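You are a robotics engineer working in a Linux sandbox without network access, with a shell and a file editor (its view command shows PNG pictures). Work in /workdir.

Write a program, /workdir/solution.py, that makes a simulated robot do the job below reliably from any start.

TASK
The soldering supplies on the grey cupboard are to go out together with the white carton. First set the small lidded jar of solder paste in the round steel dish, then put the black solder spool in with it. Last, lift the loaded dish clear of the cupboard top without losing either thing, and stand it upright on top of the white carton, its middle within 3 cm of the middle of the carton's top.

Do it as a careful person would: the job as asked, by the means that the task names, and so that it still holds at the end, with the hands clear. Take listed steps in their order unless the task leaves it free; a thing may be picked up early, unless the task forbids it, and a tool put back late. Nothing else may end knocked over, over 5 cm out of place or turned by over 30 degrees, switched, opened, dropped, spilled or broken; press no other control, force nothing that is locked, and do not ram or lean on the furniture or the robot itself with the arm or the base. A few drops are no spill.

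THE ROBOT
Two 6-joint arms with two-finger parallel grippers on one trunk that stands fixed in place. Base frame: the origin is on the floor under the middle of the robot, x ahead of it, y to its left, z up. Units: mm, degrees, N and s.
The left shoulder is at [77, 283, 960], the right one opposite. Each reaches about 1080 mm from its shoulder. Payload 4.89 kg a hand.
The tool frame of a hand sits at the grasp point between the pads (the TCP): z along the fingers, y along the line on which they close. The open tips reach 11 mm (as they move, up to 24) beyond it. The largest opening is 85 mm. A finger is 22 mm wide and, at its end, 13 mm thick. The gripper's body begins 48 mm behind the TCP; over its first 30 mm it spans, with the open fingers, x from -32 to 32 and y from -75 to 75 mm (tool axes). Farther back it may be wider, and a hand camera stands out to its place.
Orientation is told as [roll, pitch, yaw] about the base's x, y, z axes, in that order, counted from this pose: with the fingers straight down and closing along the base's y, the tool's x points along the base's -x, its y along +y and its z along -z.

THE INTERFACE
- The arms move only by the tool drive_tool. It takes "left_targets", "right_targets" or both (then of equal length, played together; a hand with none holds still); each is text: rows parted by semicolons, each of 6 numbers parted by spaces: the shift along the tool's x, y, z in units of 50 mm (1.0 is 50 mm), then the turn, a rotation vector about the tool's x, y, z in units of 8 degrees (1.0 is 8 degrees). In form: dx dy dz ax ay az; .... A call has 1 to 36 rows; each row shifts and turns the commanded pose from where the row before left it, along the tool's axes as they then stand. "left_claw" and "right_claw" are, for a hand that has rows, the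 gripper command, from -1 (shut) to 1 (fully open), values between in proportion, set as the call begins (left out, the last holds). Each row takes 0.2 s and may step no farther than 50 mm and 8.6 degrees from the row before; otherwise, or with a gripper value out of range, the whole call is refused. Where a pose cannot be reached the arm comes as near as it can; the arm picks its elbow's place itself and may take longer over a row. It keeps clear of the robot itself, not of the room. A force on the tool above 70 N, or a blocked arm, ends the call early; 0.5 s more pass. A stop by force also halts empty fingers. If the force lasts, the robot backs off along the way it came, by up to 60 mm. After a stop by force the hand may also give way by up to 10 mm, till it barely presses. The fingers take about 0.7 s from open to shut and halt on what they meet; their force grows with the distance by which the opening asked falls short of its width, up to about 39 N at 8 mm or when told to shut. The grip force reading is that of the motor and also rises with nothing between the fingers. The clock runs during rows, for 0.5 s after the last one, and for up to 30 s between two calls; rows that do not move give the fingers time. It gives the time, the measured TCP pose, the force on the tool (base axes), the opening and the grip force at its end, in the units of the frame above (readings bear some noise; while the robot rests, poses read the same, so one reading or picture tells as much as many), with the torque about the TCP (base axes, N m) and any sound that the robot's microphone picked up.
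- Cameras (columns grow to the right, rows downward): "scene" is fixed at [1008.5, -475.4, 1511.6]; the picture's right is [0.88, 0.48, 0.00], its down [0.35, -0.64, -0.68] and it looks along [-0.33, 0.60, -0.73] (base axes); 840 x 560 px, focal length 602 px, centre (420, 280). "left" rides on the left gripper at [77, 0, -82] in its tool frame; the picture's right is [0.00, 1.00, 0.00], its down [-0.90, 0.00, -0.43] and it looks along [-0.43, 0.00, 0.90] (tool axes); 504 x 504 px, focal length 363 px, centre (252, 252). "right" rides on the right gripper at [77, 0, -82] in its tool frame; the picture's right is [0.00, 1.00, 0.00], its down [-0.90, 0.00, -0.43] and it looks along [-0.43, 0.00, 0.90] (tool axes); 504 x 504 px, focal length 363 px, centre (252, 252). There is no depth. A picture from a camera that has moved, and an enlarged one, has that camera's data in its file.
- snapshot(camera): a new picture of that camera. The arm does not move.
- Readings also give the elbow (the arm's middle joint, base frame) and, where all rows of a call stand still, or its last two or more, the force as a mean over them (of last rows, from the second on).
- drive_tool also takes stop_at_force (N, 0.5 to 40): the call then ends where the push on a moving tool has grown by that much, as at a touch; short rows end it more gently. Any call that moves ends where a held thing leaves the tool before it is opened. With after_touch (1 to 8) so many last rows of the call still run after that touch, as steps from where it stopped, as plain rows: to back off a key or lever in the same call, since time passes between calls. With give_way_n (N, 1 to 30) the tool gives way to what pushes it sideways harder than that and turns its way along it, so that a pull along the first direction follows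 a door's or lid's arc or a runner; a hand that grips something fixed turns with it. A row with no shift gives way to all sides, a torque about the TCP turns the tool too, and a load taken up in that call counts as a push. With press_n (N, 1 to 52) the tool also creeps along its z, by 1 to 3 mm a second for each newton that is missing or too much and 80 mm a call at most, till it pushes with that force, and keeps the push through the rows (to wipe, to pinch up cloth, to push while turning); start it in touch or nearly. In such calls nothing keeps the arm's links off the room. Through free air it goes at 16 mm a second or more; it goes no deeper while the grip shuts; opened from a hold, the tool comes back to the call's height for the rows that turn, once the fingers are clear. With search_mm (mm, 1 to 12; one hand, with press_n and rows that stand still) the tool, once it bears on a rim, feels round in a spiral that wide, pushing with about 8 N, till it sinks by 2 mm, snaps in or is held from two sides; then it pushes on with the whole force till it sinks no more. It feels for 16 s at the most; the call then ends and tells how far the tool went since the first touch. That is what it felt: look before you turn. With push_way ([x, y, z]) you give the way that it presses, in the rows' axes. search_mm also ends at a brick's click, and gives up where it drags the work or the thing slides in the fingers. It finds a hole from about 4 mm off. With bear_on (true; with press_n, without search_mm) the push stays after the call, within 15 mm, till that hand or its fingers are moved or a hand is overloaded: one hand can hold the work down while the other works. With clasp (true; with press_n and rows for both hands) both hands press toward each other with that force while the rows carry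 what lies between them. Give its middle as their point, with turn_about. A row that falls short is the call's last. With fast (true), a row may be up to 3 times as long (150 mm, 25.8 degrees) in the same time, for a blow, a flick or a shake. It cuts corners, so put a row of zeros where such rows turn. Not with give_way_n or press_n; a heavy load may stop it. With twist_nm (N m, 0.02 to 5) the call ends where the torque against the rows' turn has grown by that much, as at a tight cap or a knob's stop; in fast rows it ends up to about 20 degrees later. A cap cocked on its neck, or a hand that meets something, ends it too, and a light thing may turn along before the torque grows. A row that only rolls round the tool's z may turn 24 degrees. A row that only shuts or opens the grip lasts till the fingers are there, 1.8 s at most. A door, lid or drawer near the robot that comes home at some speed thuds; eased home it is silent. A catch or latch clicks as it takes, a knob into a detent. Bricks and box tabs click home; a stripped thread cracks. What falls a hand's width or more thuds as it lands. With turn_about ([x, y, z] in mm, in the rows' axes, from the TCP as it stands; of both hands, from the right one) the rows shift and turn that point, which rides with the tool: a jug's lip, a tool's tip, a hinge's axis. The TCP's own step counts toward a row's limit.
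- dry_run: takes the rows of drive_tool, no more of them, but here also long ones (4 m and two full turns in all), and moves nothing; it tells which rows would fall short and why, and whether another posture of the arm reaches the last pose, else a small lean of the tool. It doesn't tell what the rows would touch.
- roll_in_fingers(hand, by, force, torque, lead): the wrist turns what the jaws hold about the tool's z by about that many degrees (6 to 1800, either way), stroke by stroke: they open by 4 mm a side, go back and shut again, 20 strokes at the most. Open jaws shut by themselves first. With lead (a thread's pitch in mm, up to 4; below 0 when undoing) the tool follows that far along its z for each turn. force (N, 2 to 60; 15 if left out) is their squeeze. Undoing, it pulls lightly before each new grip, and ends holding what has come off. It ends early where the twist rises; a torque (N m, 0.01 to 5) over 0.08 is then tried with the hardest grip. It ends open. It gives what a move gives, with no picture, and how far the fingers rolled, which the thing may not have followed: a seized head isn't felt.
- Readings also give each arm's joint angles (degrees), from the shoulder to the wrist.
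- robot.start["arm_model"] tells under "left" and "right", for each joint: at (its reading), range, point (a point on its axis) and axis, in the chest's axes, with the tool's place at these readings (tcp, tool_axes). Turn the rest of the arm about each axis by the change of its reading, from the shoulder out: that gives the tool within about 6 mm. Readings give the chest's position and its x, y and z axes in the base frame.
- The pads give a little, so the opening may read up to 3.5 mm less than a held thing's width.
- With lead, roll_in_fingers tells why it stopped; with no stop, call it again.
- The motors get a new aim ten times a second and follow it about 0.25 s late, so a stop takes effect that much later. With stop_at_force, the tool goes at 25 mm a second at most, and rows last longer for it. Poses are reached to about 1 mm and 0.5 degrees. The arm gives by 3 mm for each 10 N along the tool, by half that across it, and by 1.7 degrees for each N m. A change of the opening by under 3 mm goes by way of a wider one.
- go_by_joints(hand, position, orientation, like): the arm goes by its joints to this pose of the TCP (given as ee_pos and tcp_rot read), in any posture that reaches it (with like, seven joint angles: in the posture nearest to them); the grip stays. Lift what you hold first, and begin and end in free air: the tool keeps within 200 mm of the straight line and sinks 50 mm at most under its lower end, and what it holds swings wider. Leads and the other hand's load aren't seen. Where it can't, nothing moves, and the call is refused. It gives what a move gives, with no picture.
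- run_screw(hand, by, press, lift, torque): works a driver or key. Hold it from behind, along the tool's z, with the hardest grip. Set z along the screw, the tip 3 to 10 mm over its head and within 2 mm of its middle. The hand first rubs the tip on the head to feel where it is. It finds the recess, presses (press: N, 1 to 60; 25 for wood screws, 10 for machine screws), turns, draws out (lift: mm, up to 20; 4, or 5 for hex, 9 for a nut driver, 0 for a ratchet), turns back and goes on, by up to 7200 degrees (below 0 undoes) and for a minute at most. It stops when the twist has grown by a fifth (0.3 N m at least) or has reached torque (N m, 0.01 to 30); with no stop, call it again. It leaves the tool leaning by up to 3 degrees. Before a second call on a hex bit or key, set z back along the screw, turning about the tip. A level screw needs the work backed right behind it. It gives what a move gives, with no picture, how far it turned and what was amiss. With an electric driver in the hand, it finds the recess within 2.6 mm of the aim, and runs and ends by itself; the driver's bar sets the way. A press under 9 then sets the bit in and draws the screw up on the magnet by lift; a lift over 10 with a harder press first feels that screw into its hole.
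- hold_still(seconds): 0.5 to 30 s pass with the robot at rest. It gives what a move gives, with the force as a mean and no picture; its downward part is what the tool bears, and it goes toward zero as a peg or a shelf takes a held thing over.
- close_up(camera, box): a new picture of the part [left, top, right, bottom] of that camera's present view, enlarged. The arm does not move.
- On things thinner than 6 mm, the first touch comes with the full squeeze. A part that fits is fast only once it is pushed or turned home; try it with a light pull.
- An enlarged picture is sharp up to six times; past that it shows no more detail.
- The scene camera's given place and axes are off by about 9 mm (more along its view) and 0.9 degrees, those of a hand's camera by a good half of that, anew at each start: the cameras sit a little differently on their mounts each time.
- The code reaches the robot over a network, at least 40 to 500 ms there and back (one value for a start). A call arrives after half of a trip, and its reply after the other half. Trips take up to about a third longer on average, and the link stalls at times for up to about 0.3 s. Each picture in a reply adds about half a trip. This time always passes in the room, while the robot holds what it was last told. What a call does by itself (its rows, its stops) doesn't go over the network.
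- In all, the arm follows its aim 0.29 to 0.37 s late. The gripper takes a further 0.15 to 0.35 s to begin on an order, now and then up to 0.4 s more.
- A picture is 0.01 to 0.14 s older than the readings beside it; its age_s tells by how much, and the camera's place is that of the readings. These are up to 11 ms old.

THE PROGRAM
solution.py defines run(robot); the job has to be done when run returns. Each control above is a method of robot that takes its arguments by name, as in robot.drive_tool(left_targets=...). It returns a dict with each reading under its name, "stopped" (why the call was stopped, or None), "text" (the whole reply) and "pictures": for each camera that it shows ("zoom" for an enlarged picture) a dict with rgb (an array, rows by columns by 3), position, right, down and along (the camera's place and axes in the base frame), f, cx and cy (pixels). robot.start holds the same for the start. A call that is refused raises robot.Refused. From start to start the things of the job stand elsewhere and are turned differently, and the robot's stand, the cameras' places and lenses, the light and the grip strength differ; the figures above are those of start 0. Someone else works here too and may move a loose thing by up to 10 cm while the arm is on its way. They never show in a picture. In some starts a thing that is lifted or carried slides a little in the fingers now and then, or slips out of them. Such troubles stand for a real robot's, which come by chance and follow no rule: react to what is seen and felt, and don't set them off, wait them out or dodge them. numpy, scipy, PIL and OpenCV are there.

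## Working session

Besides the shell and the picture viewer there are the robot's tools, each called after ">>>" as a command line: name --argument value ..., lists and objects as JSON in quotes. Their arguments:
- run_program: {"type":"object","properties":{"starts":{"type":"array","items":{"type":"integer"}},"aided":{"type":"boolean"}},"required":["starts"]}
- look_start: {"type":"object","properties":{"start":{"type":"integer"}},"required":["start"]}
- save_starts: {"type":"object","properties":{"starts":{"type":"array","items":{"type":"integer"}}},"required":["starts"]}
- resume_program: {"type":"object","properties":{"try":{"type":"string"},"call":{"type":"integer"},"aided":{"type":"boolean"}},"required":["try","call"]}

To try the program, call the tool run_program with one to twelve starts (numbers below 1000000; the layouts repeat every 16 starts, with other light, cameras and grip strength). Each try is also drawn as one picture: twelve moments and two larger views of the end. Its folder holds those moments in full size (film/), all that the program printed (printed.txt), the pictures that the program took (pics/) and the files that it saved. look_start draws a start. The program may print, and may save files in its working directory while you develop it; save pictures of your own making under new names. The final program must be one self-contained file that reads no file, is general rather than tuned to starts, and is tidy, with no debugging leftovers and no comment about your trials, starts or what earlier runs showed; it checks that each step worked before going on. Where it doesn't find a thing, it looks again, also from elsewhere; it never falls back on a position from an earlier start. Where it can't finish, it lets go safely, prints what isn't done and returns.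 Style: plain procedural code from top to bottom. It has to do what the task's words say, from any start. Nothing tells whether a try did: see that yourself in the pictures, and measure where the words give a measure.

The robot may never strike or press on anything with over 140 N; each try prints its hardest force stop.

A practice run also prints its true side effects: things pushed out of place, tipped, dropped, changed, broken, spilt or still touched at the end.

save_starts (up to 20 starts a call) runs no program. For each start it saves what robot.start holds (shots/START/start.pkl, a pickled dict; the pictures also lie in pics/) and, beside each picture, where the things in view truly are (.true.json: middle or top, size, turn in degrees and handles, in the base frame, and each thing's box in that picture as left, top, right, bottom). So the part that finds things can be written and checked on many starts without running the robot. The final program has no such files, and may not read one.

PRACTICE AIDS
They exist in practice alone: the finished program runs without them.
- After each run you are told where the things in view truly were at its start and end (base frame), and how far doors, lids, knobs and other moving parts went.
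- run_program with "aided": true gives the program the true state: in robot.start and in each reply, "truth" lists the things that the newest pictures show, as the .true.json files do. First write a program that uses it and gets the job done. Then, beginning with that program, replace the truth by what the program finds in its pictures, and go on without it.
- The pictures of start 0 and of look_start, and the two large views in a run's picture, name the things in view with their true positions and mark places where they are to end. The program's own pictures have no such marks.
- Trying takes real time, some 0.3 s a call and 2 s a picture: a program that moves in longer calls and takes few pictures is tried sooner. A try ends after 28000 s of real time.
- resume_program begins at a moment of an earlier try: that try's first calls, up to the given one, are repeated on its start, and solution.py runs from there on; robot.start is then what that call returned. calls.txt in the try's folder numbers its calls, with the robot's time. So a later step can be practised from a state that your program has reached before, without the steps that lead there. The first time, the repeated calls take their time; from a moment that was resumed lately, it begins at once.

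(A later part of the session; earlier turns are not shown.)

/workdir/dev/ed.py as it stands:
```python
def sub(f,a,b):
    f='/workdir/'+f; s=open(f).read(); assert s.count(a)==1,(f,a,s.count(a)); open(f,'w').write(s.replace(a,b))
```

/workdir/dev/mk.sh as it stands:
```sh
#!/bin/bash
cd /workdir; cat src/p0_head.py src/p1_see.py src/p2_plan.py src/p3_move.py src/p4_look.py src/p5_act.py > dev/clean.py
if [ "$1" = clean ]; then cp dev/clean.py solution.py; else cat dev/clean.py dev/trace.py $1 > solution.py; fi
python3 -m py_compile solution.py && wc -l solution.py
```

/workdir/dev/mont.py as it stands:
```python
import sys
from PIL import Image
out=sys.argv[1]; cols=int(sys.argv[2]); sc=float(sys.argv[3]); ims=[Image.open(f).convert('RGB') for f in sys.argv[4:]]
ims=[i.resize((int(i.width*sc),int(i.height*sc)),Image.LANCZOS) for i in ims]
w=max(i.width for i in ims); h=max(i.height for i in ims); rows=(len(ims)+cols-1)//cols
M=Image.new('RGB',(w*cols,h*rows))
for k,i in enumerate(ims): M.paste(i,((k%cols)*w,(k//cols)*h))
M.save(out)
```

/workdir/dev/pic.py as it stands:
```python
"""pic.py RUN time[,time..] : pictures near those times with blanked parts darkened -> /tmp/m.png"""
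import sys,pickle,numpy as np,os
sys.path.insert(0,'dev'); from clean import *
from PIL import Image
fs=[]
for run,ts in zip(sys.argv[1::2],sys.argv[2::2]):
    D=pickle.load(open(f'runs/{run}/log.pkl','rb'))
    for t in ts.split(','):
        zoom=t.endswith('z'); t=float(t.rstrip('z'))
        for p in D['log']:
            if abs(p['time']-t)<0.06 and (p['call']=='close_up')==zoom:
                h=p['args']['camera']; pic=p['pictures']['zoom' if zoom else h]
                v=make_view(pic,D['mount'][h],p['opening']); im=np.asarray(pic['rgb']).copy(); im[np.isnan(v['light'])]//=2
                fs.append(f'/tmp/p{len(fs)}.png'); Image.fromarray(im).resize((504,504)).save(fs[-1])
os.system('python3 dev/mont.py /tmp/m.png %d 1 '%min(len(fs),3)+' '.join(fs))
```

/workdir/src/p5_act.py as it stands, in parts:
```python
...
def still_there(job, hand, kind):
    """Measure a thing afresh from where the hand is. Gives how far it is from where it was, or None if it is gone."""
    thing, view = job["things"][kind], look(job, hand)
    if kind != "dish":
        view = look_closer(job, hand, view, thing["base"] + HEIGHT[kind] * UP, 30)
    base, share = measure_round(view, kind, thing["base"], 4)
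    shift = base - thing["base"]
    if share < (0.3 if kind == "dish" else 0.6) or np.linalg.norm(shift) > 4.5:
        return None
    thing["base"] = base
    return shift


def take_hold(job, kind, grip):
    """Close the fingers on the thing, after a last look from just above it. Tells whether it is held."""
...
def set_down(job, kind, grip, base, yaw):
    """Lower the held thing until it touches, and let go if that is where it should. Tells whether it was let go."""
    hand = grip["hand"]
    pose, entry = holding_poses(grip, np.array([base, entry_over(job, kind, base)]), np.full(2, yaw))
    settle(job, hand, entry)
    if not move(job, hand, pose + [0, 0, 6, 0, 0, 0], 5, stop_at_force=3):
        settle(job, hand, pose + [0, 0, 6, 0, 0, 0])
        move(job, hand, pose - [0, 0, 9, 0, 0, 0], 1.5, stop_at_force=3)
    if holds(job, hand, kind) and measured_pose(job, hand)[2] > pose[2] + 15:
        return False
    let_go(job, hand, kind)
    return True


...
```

>>> run_program --starts '[300,301,302,303,304,305,306,307,308,309,310,311]' --aided true

```text
start 300: the program ran to its end; ended at 177 s after 110 calls; force stops 0; side effects: none; picture: runs/030_start300/film.png
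truly, at the start (base frame, mm): solder paste jar middle [920.0, 100.0, 814.0], turned -90.0 degrees; steel dish middle [799.0, 3.0, 818.0], turned 96.0 degrees; solder spool middle [925.0, 24.0, 815.0], turned 50.0 degrees; sealed carton of phone screens middle [830.0, -190.0, 830.0], turned -90.0 degrees; blue keypad phone middle [830.0, -360.0, 806.0], turned -90.0 degrees; new battery middle [850.0, 300.0, 802.0], turned -84.0 degrees; flat battery middle [850.0, 210.0, 802.0], turned -94.0 degrees
truly, at the end (base frame, mm): solder paste jar middle [804.0, -183.0, 878.0], turned -96.0 degrees; steel dish middle [825.0, -187.0, 878.0], turned 94.0 degrees; solder spool middle [839.0, -191.0, 879.0], turned -2.0 degrees; sealed carton of phone screens middle [830.0, -190.0, 830.0], turned -90.0 degrees
truly, parts that move: buzzers drawer slides from 0 (shut) to 113 (open) mm: 0 at the start, 0 to 0 on the way, 0 at the end; shields drawer slides from 0 (shut) to 113 (open) mm: -0 at the start, -0 to -0 on the way, -0 at the end; speakers drawer slides from 0 (shut) to 113 (open) mm: -0 at the start, -0 to -0 on the way, -0 at the end; flex strips drawer slides from 0 (shut) to 113 (open) mm: 0 at the start, 0 to 0 on the way, 0 at the end; sockets drawer slides from 0 (shut) to 113 (open) mm: -0 at the start, -0 to -0 on the way, -0 at the end; antennas drawer slides from 0 (shut) to 113 (open) mm: -0 at the start, -0 to -0 on the way, -0 at the end; picks drawer slides from 0 (shut) to 113 (open) mm: 0 at the start, 0 to 0 on the way, 0 at the end; sim trays drawer slides from 0 (shut) to 113 (open) mm: 0 at the start, 0 to 0 on the way, 0 at the end
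The jar and the spool are in the dish, and the dish stands on the middle of the carton.

start 301: the program ran to its end; ended at 239 s after 152 calls; force stops 0; side effects: none; picture: runs/030_start301/film.png
truly, at the start (base frame, mm): solder paste jar middle [970.0, 100.0, 814.0], turned -90.0 degrees; steel dish middle [899.0, -25.0, 818.0], turned -91.0 degrees; solder spool middle [1004.0, 27.0, 815.0], turned 140.0 degrees; sealed carton of phone screens middle [857.0, -202.0, 830.0], turned 100.0 degrees
truly, at the end (base frame, mm): solder paste jar middle [833.0, -202.0, 878.0], turned -80.0 degrees; steel dish middle [857.0, -202.0, 878.0], turned -84.0 degrees; solder spool middle [868.0, -201.0, 879.0], turned -91.0 degrees; sealed carton of phone screens middle [857.0, -202.0, 830.0], turned 100.0 degrees
truly, parts that move: buzzers drawer slides from 0 (shut) to 113 (open) mm: 0 at the start, 0 to 0 on the way, 0 at the end; shields drawer slides from 0 (shut) to 113 (open) mm: -0 at the start, -0 to -0 on the way, -0 at the end; speakers drawer slides from 0 (shut) to 113 (open) mm: -0 at the start, -0 to -0 on the way, -0 at the end; flex strips drawer slides from 0 (shut) to 113 (open) mm: 0 at the start, 0 to 0 on the way, 0 at the end; sockets drawer slides from 0 (shut) to 113 (open) mm: -0 at the start, -0 to -0 on the way, -0 at the end; antennas drawer slides from 0 (shut) to 113 (open) mm: -0 at the start, -0 to -0 on the way, -0 at the end; picks drawer slides from 0 (shut) to 113 (open) mm: 0 at the start, 0 to 0 on the way, 0 at the end; minus contact pin slides from 0 (shut) to 3 (open) mm: -0 at the start, -0 to -0 on the way, -0 at the end
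The jar and the spool are in the dish, and the dish stands on the middle of the carton.

start 302: the program ran to its end; ended at 246 s after 176 calls; force stops 0; side effects: none; picture: runs/030_start302/film.png
truly, at the start (base frame, mm): steel dish middle [822.0, 141.0, 818.0], turned 78.0 degrees; solder spool middle [937.0, 285.0, 815.0], turned -7.0 degrees; sealed carton of phone screens middle [829.0, -173.0, 830.0], turned 90.0 degrees
truly, at the end (base frame, mm): solder paste jar middle [806.0, -172.0, 878.0], turned -123.0 degrees; steel dish middle [830.0, -173.0, 878.0], turned 86.0 degrees; solder spool middle [844.0, -170.0, 879.0], turned 22.0 degrees; sealed carton of phone screens middle [829.0, -173.0, 830.0], turned 90.0 degrees
truly, parts that move: buzzers drawer slides from 0 (shut) to 113 (open) mm: 0 at the start, 0 to 0 on the way, 0 at the end; shields drawer slides from 0 (shut) to 113 (open) mm: -0 at the start, -0 to -0 on the way, -0 at the end; speakers drawer slides from 0 (shut) to 113 (open) mm: -0 at the start, -0 to -0 on the way, -0 at the end; flex strips drawer slides from 0 (shut) to 113 (open) mm: 0 at the start, 0 to 0 on the way, 0 at the end; sockets drawer slides from 0 (shut) to 113 (open) mm: -0 at the start, -0 to -0 on the way, -0 at the end; antennas drawer slides from 0 (shut) to 113 (open) mm: -0 at the start, -0 to -0 on the way, -0 at the end; picks drawer slides from 0 (shut) to 113 (open) mm: 0 at the start, 0 to 0 on the way, 0 at the end; sim trays drawer slides from 0 (shut) to 113 (open) mm: 0 at the start, 0 to 0 on the way, 0 at the end
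The jar and the spool are in the dish, and the dish stands on the middle of the carton.

start 303: the program ran to its end; ended at 158 s after 107 calls; force stops 0; side effects: none; picture: runs/030_start303/film.png
truly, at the start (base frame, mm): solder paste jar middle [870.0, 150.0, 814.0], turned -90.0 degrees; steel dish middle [764.0, 53.0, 818.0], turned 12.0 degrees; solder spool middle [803.0, 173.0, 815.0], turned -79.0 degrees; sealed carton of phone screens middle [780.0, -140.0, 830.0], turned -90.0 degrees; blue keypad phone middle [780.0, -310.0, 806.0], turned -90.0 degrees; flat battery middle [800.0, 260.0, 802.0], turned -94.0 degrees; new battery middle [800.0, 350.0, 802.0], turned -84.0 degrees
truly, at the end (base frame, mm): solder paste jar middle [759.0, -141.0, 878.0], turned -62.0 degrees; steel dish middle [782.0, -138.0, 878.0], turned 34.0 degrees; solder spool middle [791.0, -139.0, 879.0], turned -76.0 degrees; sealed carton of phone screens middle [780.0, -140.0, 830.0], turned -90.0 degrees
truly, parts that move: buzzers drawer slides from 0 (shut) to 113 (open) mm: 0 at the start, 0 to 0 on the way, 0 at the end; shields drawer slides from 0 (shut) to 113 (open) mm: -0 at the start, -0 to -0 on the way, -0 at the end; speakers drawer slides from 0 (shut) to 113 (open) mm: -0 at the start, -0 to -0 on the way, -0 at the end; flex strips drawer slides from 0 (shut) to 113 (open) mm: 0 at the start, 0 to 0 on the way, 0 at the end; sockets drawer slides from 0 (shut) to 113 (open) mm: -0 at the start, -0 to -0 on the way, -0 at the end; antennas drawer slides from 0 (shut) to 113 (open) mm: -0 at the start, -0 to -0 on the way, -0 at the end; picks drawer slides from 0 (shut) to 113 (open) mm: 0 at the start, 0 to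 0 on the way, 0 at the end; sim trays drawer slides from 0 (shut) to 113 (open) mm: 0 at the start, 0 to 0 on the way, 0 at the end
The jar and the spool are in the dish, and the dish stands on the middle of the carton.

start 304: the program ran to its end; ended at 202 s after 151 calls; force stops 0; side effects: none; picture: runs/030_start304/film.png
truly, at the start (base frame, mm): solder paste jar middle [920.0, 150.0, 814.0], turned -90.0 degrees; steel dish middle [834.0, 44.0, 818.0], turned 55.0 degrees; solder spool middle [844.0, 171.0, 815.0], turned -29.0 degrees; sealed carton of phone screens middle [830.0, -140.0, 830.0], turned -90.0 degrees; flat battery middle [850.0, 260.0, 802.0], turned -94.0 degrees; blue keypad phone middle [830.0, -310.0, 806.0], turned -90.0 degrees
truly, at the end (base frame, mm): solder paste jar middle [808.0, -150.0, 878.0], turned -55.0 degrees; steel dish middle [829.0, -140.0, 878.0], turned 80.0 degrees; solder spool middle [840.0, -140.0, 879.0], turned 30.0 degrees; sealed carton of phone screens middle [830.0, -140.0, 830.0], turned -90.0 degrees
truly, parts that move: buzzers drawer slides from 0 (shut) to 113 (open) mm: 0 at the start, 0 to 0 on the way, 0 at the end; shields drawer slides from 0 (shut) to 113 (open) mm: -0 at the start, -0 to -0 on the way, -0 at the end; speakers drawer slides from 0 (shut) to 113 (open) mm: -0 at the start, -0 to -0 on the way, -0 at the end; flex strips drawer slides from 0 (shut) to 113 (open) mm: 0 at the start, 0 to 0 on the way, 0 at the end; sockets drawer slides from 0 (shut) to 113 (open) mm: -0 at the start, -0 to -0 on the way, -0 at the end; antennas drawer slides from 0 (shut) to 113 (open) mm: -0 at the start, -0 to -0 on the way, -0 at the end; picks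 drawer slides from 0 (shut) to 113 (open) mm: 0 at the start, 0 to 0 on the way, 0 at the end; sim trays drawer slides from 0 (shut) to 113 (open) mm: 0 at the start, 0 to 0 on the way, 0 at the end
The jar and the spool are in the dish, and the dish stands on the middle of the carton.

start 305: the program ran to its end; ended at 200 s after 129 calls; force stops 0; side effects: none; picture: runs/030_start305/film.png
truly, at the start (base frame, mm): solder paste jar middle [920.0, 100.0, 814.0], turned -90.0 degrees; steel dish middle [850.0, 0.0, 818.0], turned -90.0 degrees; solder spool middle [796.0, 101.0, 815.0], turned 60.0 degrees; sealed carton of phone screens middle [830.0, -190.0, 830.0], turned -90.0 degrees; blue keypad phone middle [830.0, -360.0, 806.0], turned -90.0 degrees; flat battery middle [850.0, 210.0, 802.0], turned -94.0 degrees; new battery middle [850.0, 300.0, 802.0], turned -84.0 degrees
truly, at the end (base frame, mm): solder paste jar middle [807.0, -182.0, 878.0], turned -92.0 degrees; steel dish middle [830.0, -189.0, 878.0], turned -73.0 degrees; solder spool middle [845.0, -198.0, 879.0], turned -2.0 degrees; sealed carton of phone screens middle [830.0, -190.0, 830.0], turned -90.0 degrees
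truly, parts that move: buzzers drawer slides from 0 (shut) to 113 (open) mm: 0 at the start, 0 to 0 on the way, 0 at the end; shields drawer slides from 0 (shut) to 113 (open) mm: -0 at the start, -0 to -0 on the way, -0 at the end; speakers drawer slides from 0 (shut) to 113 (open) mm: -0 at the start, -0 to -0 on the way, -0 at the end; flex strips drawer slides from 0 (shut) to 113 (open) mm: 0 at the start, 0 to 0 on the way, 0 at the end; sockets drawer slides from 0 (shut) to 113 (open) mm: -0 at the start, -0 to -0 on the way, -0 at the end; antennas drawer slides from 0 (shut) to 113 (open) mm: -0 at the start, -0 to -0 on the way, -0 at the end; picks drawer slides from 0 (shut) to 113 (open) mm: 0 at the start, 0 to 0 on the way, 0 at the end; sim trays drawer slides from 0 (shut) to 113 (open) mm: 0 at the start, 0 to 0 on the way, 0 at the end
The jar and the spool are in the dish, and the dish stands on the middle of the carton.

start 306: the program ran to its end; ended at 199 s after 105 calls; force stops 0; side effects: none; picture: runs/030_start306/film.png
truly, at the start (base frame, mm): solder paste jar middle [920.0, 150.0, 814.0], turned -90.0 degrees; steel dish middle [850.0, 50.0, 818.0], turned -90.0 degrees; solder spool middle [801.0, 176.0, 815.0], turned 179.0 degrees; sealed carton of phone screens middle [830.0, -140.0, 830.0], turned -90.0 degrees; blue keypad phone middle [830.0, -310.0, 806.0], turned -90.0 degrees
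truly, at the end (base frame, mm): solder paste jar middle [807.0, -148.0, 878.0], turned -59.0 degrees; steel dish middle [831.0, -140.0, 878.0], turned -59.0 degrees; solder spool middle [842.0, -139.0, 879.0], turned -69.0 degrees; sealed carton of phone screens middle [830.0, -140.0, 830.0], turned -90.0 degrees
truly, parts that move: buzzers drawer slides from 0 (shut) to 113 (open) mm: 0 at the start, 0 to 0 on the way, 0 at the end; shields drawer slides from 0 (shut) to 113 (open) mm: -0 at the start, -0 to -0 on the way, -0 at the end; speakers drawer slides from 0 (shut) to 113 (open) mm: -0 at the start, -0 to -0 on the way, -0 at the end; flex strips drawer slides from 0 (shut) to 113 (open) mm: 0 at the start, 0 to 0 on the way, 0 at the end; sockets drawer slides from 0 (shut) to 113 (open) mm: -0 at the start, -0 to -0 on the way, -0 at the end; antennas drawer slides from 0 (shut) to 113 (open) mm: -0 at the start, -0 to -0 on the way, -0 at the end; picks drawer slides from 0 (shut) to 113 (open) mm: 0 at the start, 0 to 0 on the way, 0 at the end; sim trays drawer slides from 0 (shut) to 113 (open) mm: 0 at the start, 0 to 0 on the way, 0 at the end
The jar and the spool are in the dish, and the dish stands on the middle of the carton.

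start 307: the program ran to its end; ended at 209 s after 117 calls; force stops 0; side effects: none; picture: runs/030_start307/film.png
truly, at the start (base frame, mm): solder paste jar middle [920.0, 150.0, 814.0], turned -90.0 degrees; steel dish middle [805.0, 62.0, 818.0], turned 11.0 degrees; solder spool middle [962.0, 214.0, 815.0], turned 57.0 degrees; sealed carton of phone screens middle [830.0, -140.0, 830.0], turned -90.0 degrees; new battery middle [850.0, 350.0, 802.0], turned -84.0 degrees; flat battery middle [850.0, 260.0, 802.0], turned -94.0 degrees
truly, at the end (base frame, mm): solder paste jar middle [807.0, -134.0, 878.0], turned -98.0 degrees; steel dish middle [831.0, -140.0, 878.0], turned 14.0 degrees; solder spool middle [844.0, -142.0, 879.0], turned 7.0 degrees; sealed carton of phone screens middle [830.0, -140.0, 830.0], turned -90.0 degrees
truly, parts that move: buzzers drawer slides from 0 (shut) to 113 (open) mm: 0 at the start, 0 to 0 on the way, 0 at the end; shields drawer slides from 0 (shut) to 113 (open) mm: -0 at the start, -0 to -0 on the way, -0 at the end; speakers drawer slides from 0 (shut) to 113 (open) mm: -0 at the start, -0 to -0 on the way, -0 at the end; flex strips drawer slides from 0 (shut) to 113 (open) mm: 0 at the start, 0 to 0 on the way, 0 at the end; sockets drawer slides from 0 (shut) to 113 (open) mm: -0 at the start, -0 to -0 on the way, -0 at the end; antennas drawer slides from 0 (shut) to 113 (open) mm: -0 at the start, -0 to -0 on the way, -0 at the end; picks drawer slides from 0 (shut) to 113 (open) mm: 0 at the start, 0 to 0 on the way, 0 at the end; sim trays drawer slides from 0 (shut) to 113 (open) mm: 0 at the start, 0 to 0 on the way, 0 at the end
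The jar and the spool are in the dish, and the dish stands on the middle of the carton.

start 308: the program ran to its end; ended at 161 s after 100 calls; force stops 0; side effects: none; picture: runs/030_start308/film.png
truly, at the start (base frame, mm): solder paste jar middle [920.0, 150.0, 814.0], turned -90.0 degrees; steel dish middle [850.0, 50.0, 818.0], turned -90.0 degrees; solder spool middle [804.0, 183.0, 815.0], turned 176.0 degrees; sealed carton of phone screens middle [830.0, -140.0, 830.0], turned -90.0 degrees; new battery middle [850.0, 350.0, 802.0], turned -84.0 degrees; flat battery middle [850.0, 260.0, 802.0], turned -94.0 degrees; blue keypad phone middle [830.0, -310.0, 806.0], turned -90.0 degrees
truly, at the end (base frame, mm): solder paste jar middle [807.0, -146.0, 878.0], turned -76.0 degrees; steel dish middle [831.0, -140.0, 878.0], turned -67.0 degrees; solder spool middle [840.0, -139.0, 879.0], turned -72.0 degrees; sealed carton of phone screens middle [830.0, -140.0, 830.0], turned -90.0 degrees
truly, parts that move: buzzers drawer slides from 0 (shut) to 113 (open) mm: 0 at the start, 0 to 0 on the way, 0 at the end; shields drawer slides from 0 (shut) to 113 (open) mm: -0 at the start, -0 to -0 on the way, -0 at the end; speakers drawer slides from 0 (shut) to 113 (open) mm: -0 at the start, -0 to -0 on the way, -0 at the end; flex strips drawer slides from 0 (shut) to 113 (open) mm: 0 at the start, 0 to 0 on the way, 0 at the end; sockets drawer slides from 0 (shut) to 113 (open) mm: -0 at the start, -0 to -0 on the way, -0 at the end; antennas drawer slides from 0 (shut) to 113 (open) mm: -0 at the start, -0 to -0 on the way, -0 at the end; picks drawer slides from 0 (shut) to 113 (open) mm: 0 at the start, 0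 to 0 on the way, 0 at the end; sim trays drawer slides from 0 (shut) to 113 (open) mm: 0 at the start, 0 to 0 on the way, 0 at the end
The jar and the spool are in the dish, and the dish stands on the middle of the carton.

start 309: the program ran to its end; ended at 173 s after 99 calls; force stops 0; side effects: none; picture: runs/030_start309/film.png
truly, at the start (base frame, mm): solder paste jar middle [920.0, 200.0, 814.0], turned -90.0 degrees; steel dish middle [807.0, 98.0, 818.0], turned 92.0 degrees; solder spool middle [851.0, 212.0, 815.0], turned 144.0 degrees; sealed carton of phone screens middle [822.0, -97.0, 830.0], turned -82.0 degrees; flat battery middle [850.0, 310.0, 802.0], turned -94.0 degrees; new battery middle [850.0, 400.0, 802.0], turned -84.0 degrees; lid middle [920.0, 200.0, 825.0], turned -90.0 degrees; sim trays drawer middle [1069.0, 305.0, 1026.0], slid to 0.0 (shut 0.0, open 113.0)
truly, at the end (base frame, mm): solder paste jar middle [799.0, -96.0, 878.0], turned -78.0 degrees; steel dish middle [824.0, -96.0, 878.0], turned 103.0 degrees; solder spool middle [837.0, -99.0, 878.0], turned 16.0 degrees; sealed carton of phone screens middle [822.0, -97.0, 830.0], turned -82.0 degrees
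truly, parts that move: sim trays drawer slides from 0 (shut) to 113 (open) mm: 0 at the start, 0 to 0 on the way, 0 at the end; buzzers drawer slides from 0 (shut) to 113 (open) mm: 0 at the start, 0 to 0 on the way, 0 at the end; shields drawer slides from 0 (shut) to 113 (open) mm: -0 at the start, -0 to -0 on the way, -0 at the end; speakers drawer slides from 0 (shut) to 113 (open) mm: -0 at the start, -0 to -0 on the way, -0 at the end; flex strips drawer slides from 0 (shut) to 113 (open) mm: 0 at the start, 0 to 0 on the way, 0 at the end; sockets drawer slides from 0 (shut) to 113 (open) mm: -0 at the start, -0 to -0 on the way, -0 at the end; antennas drawer slides from 0 (shut) to 113 (open) mm: -0 at the start, -0 to -0 on the way, -0 at the end; picks drawer slides from 0 (shut) to 113 (open) mm: 0 at the start, 0 to 0 on the way, 0 at the end
The jar and the spool are in the dish, and the dish stands on the middle of the carton.

start 310: the program ran to its end; ended at 169 s after 102 calls; force stops 0; side effects: none; picture: runs/030_start310/film.png
truly, at the start (base frame, mm): solder paste jar middle [920.0, 100.0, 814.0], turned -90.0 degrees; steel dish middle [911.0, 9.0, 818.0], turned 81.0 degrees; solder spool middle [795.0, 40.0, 815.0], turned -5.0 degrees; sealed carton of phone screens middle [830.0, -190.0, 830.0], turned -90.0 degrees; blue keypad phone middle [830.0, -360.0, 806.0], turned -90.0 degrees; flat battery middle [850.0, 210.0, 802.0], turned -94.0 degrees; new battery middle [850.0, 300.0, 802.0], turned -84.0 degrees
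truly, at the end (base frame, mm): solder paste jar middle [806.0, -185.0, 878.0], turned -117.0 degrees; steel dish middle [831.0, -189.0, 878.0], turned 83.0 degrees; solder spool middle [843.0, -192.0, 879.0], turned -3.0 degrees; sealed carton of phone screens middle [830.0, -190.0, 830.0], turned -90.0 degrees
truly, parts that move: buzzers drawer slides from 0 (shut) to 113 (open) mm: 0 at the start, 0 to 0 on the way, 0 at the end; shields drawer slides from 0 (shut) to 113 (open) mm: -0 at the start, -0 to -0 on the way, -0 at the end; speakers drawer slides from 0 (shut) to 113 (open) mm: -0 at the start, -0 to -0 on the way, -0 at the end; flex strips drawer slides from 0 (shut) to 113 (open) mm: 0 at the start, 0 to 0 on the way, 0 at the end; sockets drawer slides from 0 (shut) to 113 (open) mm: -0 at the start, -0 to -0 on the way, -0 at the end; antennas drawer slides from 0 (shut) to 113 (open) mm: -0 at the start, -0 to -0 on the way, -0 at the end; picks drawer slides from 0 (shut) to 113 (open) mm: 0 at the start, 0 to 0 on the way, 0 at the end; sim trays drawer slides from 0 (shut) to 113 (open) mm: 0 at the start, 0 to 0 on the way, 0 at the end
The jar and the spool are in the dish, and the dish stands on the middle of the carton.

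start 311: the program ran to its end; ended at 167 s after 121 calls; force stops 0; side effects: none; picture: runs/030_start311/film.png
truly, at the start (base frame, mm): solder paste jar middle [920.0, 100.0, 814.0], turned -90.0 degrees; steel dish middle [823.0, -4.0, 818.0], turned 78.0 degrees; solder spool middle [844.0, 118.0, 815.0], turned -5.0 degrees; sealed carton of phone screens middle [830.0, -190.0, 830.0], turned -90.0 degrees; flat battery middle [850.0, 210.0, 802.0], turned -94.0 degrees; new battery middle [850.0, 300.0, 802.0], turned -84.0 degrees
truly, at the end (base frame, mm): steel dish middle [830.0, -190.0, 878.0], turned 77.0 degrees; solder spool middle [841.0, -193.0, 879.0], turned -6.0 degrees; sealed carton of phone screens middle [830.0, -190.0, 830.0], turned -90.0 degrees
truly, parts that move: buzzers drawer slides from 0 (shut) to 113 (open) mm: 0 at the start, 0 to 0 on the way, 0 at the end; shields drawer slides from 0 (shut) to 113 (open) mm: -0 at the start, -0 to -0 on the way, -0 at the end; speakers drawer slides from 0 (shut) to 113 (open) mm: -0 at the start, -0 to -0 on the way, -0 at the end; flex strips drawer slides from 0 (shut) to 113 (open) mm: 0 at the start, 0 to 0 on the way, 0 at the end; sockets drawer slides from 0 (shut) to 113 (open) mm: -0 at the start, -0 to -0 on the way, -0 at the end; antennas drawer slides from 0 (shut) to 113 (open) mm: -0 at the start, -0 to -0 on the way, -0 at the end; picks drawer slides from 0 (shut) to 113 (open) mm: 0 at the start, 0 to 0 on the way, 0 at the end; lenses drawer slides from 0 (shut) to 113 (open) mm: -0 at the start, -0 to -0 on the way, -0 at the end
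The jar and the spool are in the dish, and the dish stands on the middle of the carton.
```

```bash
cd /workdir; python3 dev/sm.py $(cd runs; ls -d 030_*) | cut -c1-330; tail -n 14 runs/030_start311/trace.txt | cut -c1-260; ls runs/030_start311/pics | tail -5
```

```text
== 030_start300
[1v] jar+ down(l p-10 y0 z804) [1v] spool+ down(r p-20 y50 z803) [1v] dish+ down(r p-10 y0 z860) [1v]
== 030_start301
[1v] jar+ down(l p-20 y-10 z804) [1v] drag [1v] spool+ down(l p-20 y-40 z800) [1v] spool+ down(l p-20 y-30 z804) [1v] dish+ down(l p-30 y-20 z860) [1v]
== 030_start302
[1v] jar+ target_moveddish->None(2s)@51.2 down(l p-10 y-10 z800) [1v] jar+ down(l p-10 y30 z804) [1v] spool+ down(l p-30 y30 z800) [1v] spool+ down(l p0 y-20 z804) [1v] dish+ down(l p-10 y10 z860) [1v]
== 030_start303
[1v] jar+ down(l p-10 y-10 z804) [1v] spool+ down(l p0 y-20 z804) [1v] dish+ down(l p0 y-20 z860) [1v]
== 030_start304
[1v] jar+ down(l p-10 y-10 z804) [1v] spool+ down(l p0 y-20 z804) [1v] dish+ DOWNFAIL@120.1(l p-10 y10 z860) DOWNFAIL@127.9(l p-10 y10 z800) DOWNFAIL@133.8(l p-10 y10 z800) DOWNFAIL@140.5(l p-10 y10 z800) DOWNFAIL@147.6(l p-10 y10 z800) PUTAWAY@152.1 [1v] dish+ down(l p0 y0 z860) [1v]
== 030_start305
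[1v] jar+ down(l p-10 y-10 z804) [1v] spool-FAIL@80.0 [1v] spool+ down(l p-10 y60 z805) [1v] dish+ PUTAWAY@147.0 [1v] dish+ down(l p-20 y-30 z860) [1v]
== 030_start306
[1v] jar+ down(l p-10 y-10 z804) [1v] spool+ down(l p-10 y-120 z805) [1v] dish+ down(l p-10 y-30 z860) [1v]
== 030_start307
[2v] jar+ down(l p-10 y0 z804) [2v] drag [1v] spool+ down(l p0 y40 z804) [1v] dish+ down(l p-10 y0 z860) [1v]
== 030_start308
[1v] jar+ down(l p-10 y0 z804) [1v] spool+ down(l p-10 y-120 z804) [1v] dish+ down(l p-10 y-30 z860) [1v]
== 030_start309
[1v] jar+ down(l p-10 y-10 z804) [1v] spool+ down(l p0 y140 z804) [1v] dish+ down(l p0 y0 z860) [1v]
== 030_start310
[1v] jar+ down(l p-10 y20 z804) [1v] spool+ down(l p-20 y0 z804) [1v] dish+ down(l p-20 y0 z860) [1v]
== 030_start311
[1v] jar+ down(l p-10 y-10 z804) [1v] spool-FAIL@69.6 [1v] spool+ down(l p0 y0 z804) [1v] dish+ down(l p-20 y0 z860) [1v]
160.9 spot_round dish 860.00 -> ([829.0 -194.0 860.0] 0.72) 
160.9 measure_round dish [829.0 -194.0 860.0] -> ([830.9 -190.1 859.5] 0.75) 
160.9 identify dish -> {dish [830.9 -190.1 859.5] 0.00} 
160.9 spot_round jar 800.00 -> ([779.0 -337.0 800.0] 0.47) 
160.9 spot_round jar 835.00 -> ([819.0 -184.0 835.0] 0.70) 
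160.9 spot_round jar 860.00 -> ([807.0 -185.0 860.0] 0.90) 
160.9 measure_round jar [805.2 -185.1 864.0] -> ([805.6 -185.1 863.9] 1.00) 
160.9 identify jar -> {jar [805.6 -185.1 863.9] 0.00} 
160.9 spot_round spool 800.00 -> ([1040.0 -137.0 800.0] 0.33) 
160.9 spot_round spool 835.00 -> ([864.0 -190.0 835.0] 0.70) 
160.9 spot_round spool 860.00 -> ([849.0 -190.0 860.0] 0.97) 
160.9 measure_round spool [846.6 -190.0 864.0] -> ([846.7 -189.8 863.9] 1.00) 
160.9 identify spool -> {spool [846.7 -189.8 863.9] 221.00 False} 
160.9 survey  -> () (3s)
142_zoom.png
143_zoom.json
143_zoom.png
144_zoom.json
144_zoom.png
```

View /workdir/runs/030_start311/film.png

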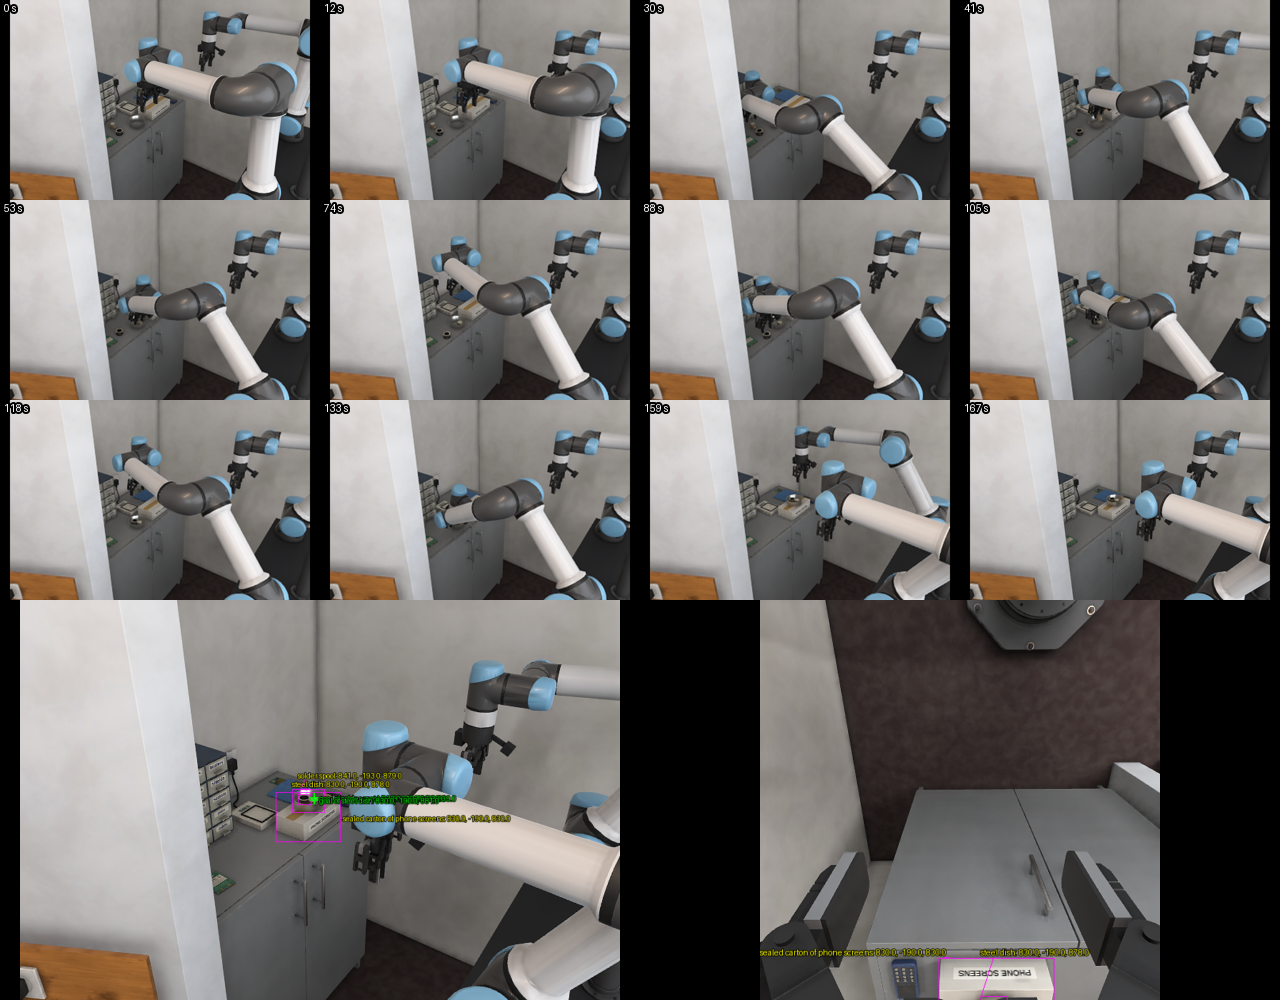

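```bash
cd /workdir; grep TRUTH runs/030_start311/trace.txt | tail -1 | cut -c1-400; echo; awk '$1+0>=100 && $1+0<=165' runs/030_start304/trace.txt | grep -v spot_round | cut -c1-330 | head -70; python3 dev/pic.py 030_start311 160.9
```

```text
160.9    TRUTH ('jar', [806.0, -185.0, 878.0], -91.0, 0) ('dish', [830.0, -190.0, 878.0], 77.0, 0) ('spool', [841.0, -193.0, 879.0], -6.0, 0) ('screens', [830.0, -190.0, 830.0], -90.0, 0)

105.2    TRUTH ('jar', [808.0, 50.0, 818.0], -90.0, 0) ('dish', [833.0, 45.0, 818.0], 55.0, 0) ('spool', [844.0, 44.0, 819.0], 1.0, 0) ('screens', [830.0, -140.0, 830.0], -90.0, 0)
105.2 measure_round dish [833.3 46.2 799.9] -> ([833.4 45.5 800.0] 0.61) 
105.2 still_there dish -> [0.0 -0.7 0.2] 
106.4 settle  -> None 
106.4    drive left [824.4, 92.4, 835.7] [-8.5, -9.8, 11.5] F [0.8, -0.2, -0.4] open 12.4 
109.6 settle  -> None 
109.6    drive left [822.5, 92.7, 836.7] [-8.5, -9.8, 11.5] F [-0.3, 0.8, 0.2] open 3.1 
111.1 take_hold dish -> True 
116.2    TRUTH ('jar', [807.0, -137.0, 878.0], -89.0, 0) ('dish', [832.0, -141.0, 878.0], 55.0, 0) ('spool', [842.0, -145.0, 879.0], 1.0, 0) ('screens', [830.0, -140.0, 830.0], -90.0, 0)
116.2 target_moved carton -> False 
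119.1 settle  -> None 
119.1    drive left [819.8, -93.1, 912.7] [-8.6, -10.0, 11.5] F [0.1, -0.1, 0.6] open 3.1 stopped in row 2 (left hand): the force on the tool changed by as much as was asked; the c
120.1 set_down {left -8.30 -10 [2.2 -48.0 -36.6] 12.50 1.54 10.00} [830.6 -139.8 860.0] -> False 
120.1 route left [819.8 -93.1 912.7 10.0 -8.5 -10.1] ([819.8 -3.1 942.7 10.0 -8.5 -10.1] [822.8 92.5 886.6 10.0 -8.3 -10.0]) 
126.9 settle  -> None 
126.9    drive left [822.7, 92.7, 853.0] [-8.5, -9.9, 11.5] F [0.2, 0.2, 1.1] open 2.9 stopped in row 2 (left hand): the force on the tool changed by as much as was asked; the c
127.9 set_down {left -8.30 -10 [2.2 -48.0 -36.6] 12.50 1.54 10.00} [833.4 45.5 800.0] -> False 
132.7 settle  -> None 
132.7    drive left [822.5, 92.2, 853.1] [-8.5, -9.9, 11.5] F [1.7, -0.2, 0.7] open 2.9 stopped in row 3 (left hand): the force on the tool changed by as much as was asked; the c
133.8 set_down {left -8.30 -10 [2.2 -48.0 -36.6] 12.50 1.54 10.00} [833.4 45.5 800.0] -> False 
139.4 settle  -> None 
139.4    drive left [823.2, 92.7, 854.2] [-8.5, -9.9, 11.5] F [0.6, -0.1, 1.1] open 2.9 stopped in row 2 (left hand): the force on the tool changed by as much as was asked; the c
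140.5 set_down {left -8.30 -10 [2.2 -48.0 -36.6] 12.50 1.54 10.00} [833.4 45.5 800.0] -> False 
146.5 settle  -> None 
146.5    drive left [823.1, 92.9, 853.8] [-8.5, -10.0, 11.5] F [0.8, 0.3, 1.3] open 2.6 stopped in row 3 (left hand): the force on the tool changed by as much as was asked; the c
147.6 set_down {left -8.30 -10 [2.2 -48.0 -36.6] 12.50 1.54 10.00} [833.4 45.5 800.0] -> False 
147.6    drive left [823.0, 92.9, 853.9] [-8.5, -10.0, 11.5] F [0.4, -0.3, 0.8] open 2.6 stopped in row 3 (left hand): the force on the tool changed by as much as was asked; the c
148.7    drive left [823.1, 92.8, 854.0] [-8.0, -9.7, 11.4] F [0.4, -0.1, -0.5] open 16.7 
152.1 put_away  -> None 
153.9    drive left [811.0, 70.7, 1050.9] [0.1, 0.2, -0.2] F [0.2, 0.7, 0.0] open 84.7 
156.4    TRUTH ('jar', [810.0, 48.0, 818.0], -89.0, 0) ('dish', [835.0, 44.0, 818.0], 55.0, 0) ('spool', [845.0, 39.0, 819.0], 1.0, 0) ('screens', [830.0, -140.0, 830.0], -90.0, 0)
156.4 go_and_look [865.0 70.0 820.0] 340 0 -> (left .) 
156.4 find_carton  -> {carton [830.4 -140.2 800.0] 89.65} 
156.4 identify carton -> {carton [830.4 -140.2 800.0] 89.65} 
156.4 measure_round dish [834.0 42.0 800.0] -> ([836.3 45.2 799.9] 0.86) 
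156.4 identify dish -> {dish [836.3 45.2 799.9] 0.00} 
156.4 measure_round jar [811.0 49.3 804.0] -> ([811.3 49.0 803.9] 1.00) 
156.4 identify jar -> {jar [811.3 49.0 803.9] 0.00} 
156.4 measure_round spool [851.5 44.3 804.0] -> ([851.2 44.6 803.9] 1.00) 
156.4 identify spool -> {spool [851.2 44.6 803.9] 226.00 False} 
156.4 survey  -> () (3s)
156.4 plan_move dish carton -> (3.93 {left -8.30 0 [0.0 -48.1 -36.8] 18.50 0.04 0.00} [830.4 -140.2 860.0 30.0 0.0]) 
156.4    drive left [811.0, 70.7, 1050.9] [0.1, 0.2, -0.2] F [0.5, 0.3, -0.9] open 18.4 
164.2    TRUTH ('jar', [810.0, 48.0, 818.0], -89.0, 0) ('dish', [835.0, 44.0, 818.0], 55.0, 0) ('spool', [845.0, 39.0, 819.0], 1.0, 0) ('screens', [830.0, -140.0, 830.0], -90.0, 0)
164.2 measure_round dish [836.3 45.2 799.9] -> ([837.1 44.8 799.5] 0.60) 
164.2 still_there dish -> [0.7 -0.5 -0.4] 
```

View /workdir/runs/030_start311/pics/142_zoom.png

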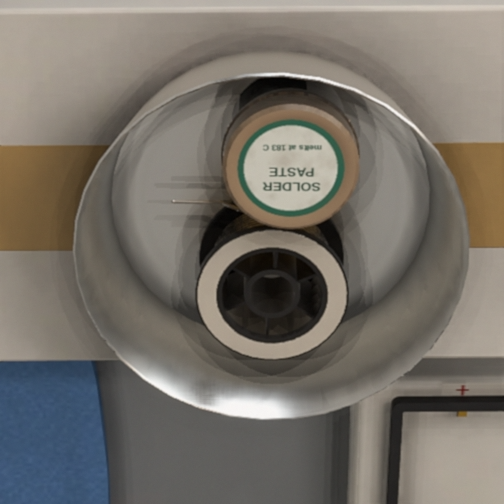

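```bash
cd /workdir; awk '$1+0>=44 && $1+0<=70' runs/030_start302/trace.txt | grep -E 'TRUTH|target_moved|still_there|set_down|identify' | cut -c1-260 | head -16; echo; awk '$1+0>=136 && $1+0<=156' runs/030_start305/trace.txt | grep -E 'TRUTH|drive|take_hold|put_away' | cut -c1-260; echo; grep -n -E ' 11[0-9]\.[0-9] ' runs/030_start304/calls.txt | cut -c1-150 | head -12; head -3 runs/030_start304/calls.txt | cut -c1-200
cat > /tmp/e2.py <<'EOF'
import sys; sys.path.insert(0,'/workdir/dev')
from ed import sub
sub('src/p5_act.py','''    """Lower the held thing until it touches, and let go if that is where it should. Tells whether it was let go."""''',
'''    """Lower the held thing until it touches, and let go unless that is sooner than a slide explains. Tells whether it was let go."""''')
sub('src/p5_act.py','pose[2] + 15:','pose[2] + 20:')
sub('src/p5_act.py','''                    thing["base"] = base
                    return
''','''                    thing["base"] = base
                    return
                if target == "home":
                    break
''')
EOF
python3 /tmp/e2.py && dev/mk.sh
```

```text
 45.1    TRUTH ('jar', [799.0, 147.0, 864.0], -90.0, 0) ('dish', [835.0, 88.0, 818.0], 72.0, 0) ('spool', [937.0, 285.0, 815.0], -7.0, 0) ('screens', [829.0, -173.0, 830.0], 90.0, 0)
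 45.1    TRUTH ('jar', [799.0, 147.0, 864.0], -90.0, 0) ('dish', [835.0, 88.0, 818.0], 72.0, 0) ('spool', [937.0, 285.0, 815.0], -7.0, 0) ('screens', [829.0, -173.0, 830.0], 90.0, 0)
 45.1 still_there dish -> None 
 45.1    TRUTH ('jar', [799.0, 147.0, 864.0], -90.0, 0) ('dish', [835.0, 88.0, 818.0], 72.0, 0) ('spool', [937.0, 285.0, 815.0], -7.0, 0) ('screens', [829.0, -173.0, 830.0], 90.0, 0)
 45.1 identify dish -> None 
 48.9    TRUTH ('jar', [774.0, 146.0, 919.0], -90.0, 0) ('dish', [835.0, 88.0, 818.0], 72.0, 0) ('spool', [937.0, 285.0, 815.0], -7.0, 0) ('screens', [829.0, -173.0, 830.0], 90.0, 0)
 48.9 identify dish -> None 
 51.2    TRUTH ('jar', [749.0, 145.0, 974.0], -90.0, 0) ('dish', [835.0, 88.0, 818.0], 72.0, 0) ('spool', [937.0, 285.0, 815.0], -7.0, 0) ('screens', [829.0, -173.0, 830.0], 90.0, 0)
 51.2 identify dish -> None 
 51.2 target_moved dish -> None (2s)
 55.6    TRUTH ('jar', [917.0, 151.0, 867.0], -90.0, 0) ('dish', [835.0, 88.0, 818.0], 72.0, 0) ('spool', [937.0, 285.0, 815.0], -7.0, 0) ('screens', [829.0, -173.0, 830.0], 90.0, 0)

136.5    drive left [845.6, 46.6, 837.2] [-8.8, -20.0, 3.0] F [1.0, 0.8, 0.2] open 17.9 
139.9    drive left [844.7, 46.3, 836.7] [-8.7, -20.0, 2.9] F [0.9, 0.7, 0.5] open 6.6 
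141.3 take_hold dish -> True 
143.5    drive left [845.0, 45.7, 912.3] [-8.8, -20.0, 3.0] F [-0.1, 0.9, -0.3] open 16.9 
147.0 put_away  -> None 
148.7    drive left [787.6, 18.7, 1045.1] [0.2, -5.2, -0.2] F [0.5, 1.0, 1.0] open 85.2 
151.5    TRUTH ('jar', [834.0, 35.0, 818.0], -116.0, 0) ('dish', [854.0, 19.0, 818.0], -94.0, 0) ('spool', [865.0, 5.0, 819.0], -22.0, 0) ('screens', [830.0, -190.0, 830.0], -90.0, 0)
151.5    drive left [787.6, 18.7, 1045.1] [0.2, -5.2, -0.2] F [0.5, -0.1, 0.0] open 18.6 

81:81 111.1 s drive_tool
82:82 113.2 s drive_tool
83:83 116.2 s drive_tool
84:84 116.3 s snapshot
85:85 117.3 s drive_tool
86:86 118.2 s drive_tool
87:87 119.1 s drive_tool
1 1.3 s drive_tool
2 1.4 s snapshot
3 3.3 s drive_tool
1186 solution.py
```

```bash
cd /workdir; awk '$1+0>=118 && $1+0<=152' runs/030_start305/trace.txt | grep -v spot_round | cut -c1-280; grep -h -B1 'take_hold dish -> True' runs/0{24,28,29,30}_*/trace.txt | grep -o 'open [0-9.]*' | sort | uniq -c; python3 dev/pic.py 030_start305 135.2,151.5z; cat dev/pic.py
```

```text
118.3    drive left [857.3, -1.6, 836.2] [-0.2, -10.2, 0.2] F [1.3, 0.4, 0.0] open 45.7 
122.0 set_down {left 0 -10 [7.9 0.1 -31.9] 53.50 0.41 60.00} [864.7 -0.8 804.6] -> True 
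123.9    drive left [789.4, 20.8, 1045.6] [0.2, -5.0, -0.2] F [-0.4, -0.4, 0.1] open 85.3 
126.5    TRUTH ('jar', [824.0, 2.0, 818.0], -90.0, 0) ('dish', [849.0, -2.0, 818.0], -90.0, 0) ('spool', [861.0, -7.0, 819.0], 1.0, 0) ('screens', [830.0, -190.0, 830.0], -90.0, 0)
126.5 go_and_look [864.0 20.0 820.0] 340 0 -> (left .) 
126.5 find_carton  -> {carton [830.0 -190.3 800.0] 89.87} 
126.5 identify carton -> {carton [830.0 -190.3 800.0] 89.87} 
126.5 measure_round dish [847.0 -5.0 800.0] -> ([849.0 -1.1 800.1] 0.75) 
126.5 identify dish -> {dish [849.0 -1.1 800.1] 0.00} 
126.5 measure_round jar [823.4 3.3 804.0] -> ([823.7 3.3 804.0] 1.00) 
126.5 identify jar -> {jar [823.7 3.3 804.0] 0.00} 
126.5 measure_round spool [865.9 -1.7 804.0] -> ([865.4 -1.7 804.0] 1.00) 
126.5 identify spool -> {spool [865.4 -1.7 804.0] 225.00 True} 
126.5 survey  -> () (3s)
126.5 plan_move dish carton -> (2.71 {left -8.30 -20 [4.4 -48.0 -36.0] 18.50 0.36 0.00} [830.0 -190.3 860.0 0.0 0.0]) 
126.5    drive left [789.3, 20.8, 1045.5] [0.2, -5.0, -0.2] F [-0.7, 0.0, 0.4] open 17.9 
135.1    TRUTH ('jar', [824.0, 2.0, 818.0], -90.0, 0) ('dish', [849.0, -2.0, 818.0], -90.0, 0) ('spool', [861.0, -7.0, 819.0], 1.0, 0) ('screens', [830.0, -190.0, 830.0], -90.0, 0)
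135.1 measure_round dish [849.0 -1.1 800.1] -> ([849.1 -1.8 800.5] 0.44) 
135.1 still_there dish -> [0.1 -0.7 0.4] 
136.5 settle  -> None 
136.5    drive left [845.6, 46.6, 837.2] [-8.8, -20.0, 3.0] F [1.0, 0.8, 0.2] open 17.9 
139.9 settle  -> None 
139.9    drive left [844.7, 46.3, 836.7] [-8.7, -20.0, 2.9] F [0.9, 0.7, 0.5] open 6.6 
141.3 take_hold dish -> True 
143.5    drive left [845.0, 45.7, 912.3] [-8.8, -20.0, 3.0] F [-0.1, 0.9, -0.3] open 16.9 
147.0 put_away  -> None 
148.7    drive left [787.6, 18.7, 1045.1] [0.2, -5.2, -0.2] F [0.5, 1.0, 1.0] open 85.2 
151.5    TRUTH ('jar', [834.0, 35.0, 818.0], -116.0, 0) ('dish', [854.0, 19.0, 818.0], -94.0, 0) ('spool', [865.0, 5.0, 819.0], -22.0, 0) ('screens', [830.0, -190.0, 830.0], -90.0, 0)
151.5 go_and_look [864.0 20.0 820.0] 340 0 -> (left .) 
151.5 find_carton  -> {carton [830.0 -190.2 800.0] 89.80} 
151.5 identify carton -> {carton [830.0 -190.2 800.0] 89.80} 
151.5 measure_round dish [852.0 17.0 800.0] -> ([854.3 20.2 800.0] 0.79) 
151.5 identify dish -> {dish [854.3 20.2 800.0] 0.00} 
151.5 measure_round jar [833.2 35.8 804.0] -> ([833.7 36.1 804.0] 1.00) 
151.5 identify jar -> {jar [833.7 36.1 804.0] 0.00} 
151.5 measure_round spool [871.8 8.2 804.0] -> ([871.7 8.7 804.1] 1.00) 
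151.5 identify spool -> {spool [871.7 8.7 804.1] 201.00 True} 
151.5 survey  -> () (2s)
151.5 plan_move dish carton -> (2.50 {left -8.30 -20 [4.4 -48.0 -36.0] 18.50 0.36 -30.00} [830.0 -190.2 860.0 -10.0 -0.0]) 
151.5    drive left [787.6, 18.7, 1045.1] [0.2, -5.2, -0.2] F [0.5, -0.1, 0.0] open 18.6 
      2 open 3.1
      1 open 3.3
      1 open 3.8
      1 open 4.2
      1 open 4.4
      1 open 4.5
      1 open 4.8
      1 open 4.9
      1 open 5.0
      1 open 5.1
      2 open 5.2
      1 open 5.4
      3 open 5.5
      2 open 5.6
      2 open 5.7
      5 open 5.8
      7 open 5.9
      2 open 6.0
      4 open 6.1
      1 open 6.2
      1 open 6.3
      2 open 6.4
      3 open 6.6
      1 open 7.1
      1 open 7.2
      1 open 7.4
"""pic.py RUN time[,time..] : pictures near those times with blanked parts darkened -> /tmp/m.png"""
import sys,pickle,numpy as np,os
sys.path.insert(0,'dev'); from clean import *
from PIL import Image
fs=[]
for run,ts in zip(sys.argv[1::2],sys.argv[2::2]):
    D=pickle.load(open(f'runs/{run}/log.pkl','rb'))
    for t in ts.split(','):
        zoom=t.endswith('z'); t=float(t.rstrip('z'))
        for p in D['log']:
            if abs(p['time']-t)<0.06 and (p['call']=='close_up')==zoom:
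                h=p['args']['camera']; pic=p['pictures']['zoom' if zoom else h]
                v=make_view(pic,D['mount'][h],p['opening']); im=np.asarray(pic['rgb']).copy(); im[np.isnan(v['light'])]//=2
                fs.append(f'/tmp/p{len(fs)}.png'); Image.fromarray(im).resize((504,504)).save(fs[-1])
os.system('python3 dev/mont.py /tmp/m.png %d 1 '%min(len(fs),3)+' '.join(fs))
```

>>> run_program --starts '[304]' --aided true

```text
start 304: the program ran to its end; ended at 186 s after 140 calls; force stops 0; side effects: none; picture: runs/031_start304/film.png
truly, at the start (base frame, mm): solder paste jar middle [920.0, 150.0, 814.0], turned -90.0 degrees; steel dish middle [834.0, 44.0, 818.0], turned 55.0 degrees; solder spool middle [844.0, 171.0, 815.0], turned -29.0 degrees; sealed carton of phone screens middle [830.0, -140.0, 830.0], turned -90.0 degrees; flat battery middle [850.0, 260.0, 802.0], turned -94.0 degrees; blue keypad phone middle [830.0, -310.0, 806.0], turned -90.0 degrees
truly, at the end (base frame, mm): solder paste jar middle [808.0, -135.0, 878.0], turned -88.0 degrees; steel dish middle [832.0, -139.0, 878.0], turned 57.0 degrees; solder spool middle [845.0, -144.0, 879.0], turned -10.0 degrees; sealed carton of phone screens middle [830.0, -140.0, 830.0], turned -90.0 degrees
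truly, parts that move: buzzers drawer slides from 0 (shut) to 113 (open) mm: 0 at the start, 0 to 0 on the way, 0 at the end; shields drawer slides from 0 (shut) to 113 (open) mm: -0 at the start, -0 to -0 on the way, -0 at the end; speakers drawer slides from 0 (shut) to 113 (open) mm: -0 at the start, -0 to -0 on the way, -0 at the end; flex strips drawer slides from 0 (shut) to 113 (open) mm: 0 at the start, 0 to 0 on the way, 0 at the end; sockets drawer slides from 0 (shut) to 113 (open) mm: -0 at the start, -0 to -0 on the way, -0 at the end; antennas drawer slides from 0 (shut) to 113 (open) mm: -0 at the start, -0 to -0 on the way, -0 at the end; picks drawer slides from 0 (shut) to 113 (open) mm: 0 at the start, 0 to 0 on the way, 0 at the end; sim trays drawer slides from 0 (shut) to 113 (open) mm: 0 at the start, 0 to 0 on the way, 0 at the end
The jar and the spool are in the dish, and the dish stands on the middle of the carton.
```

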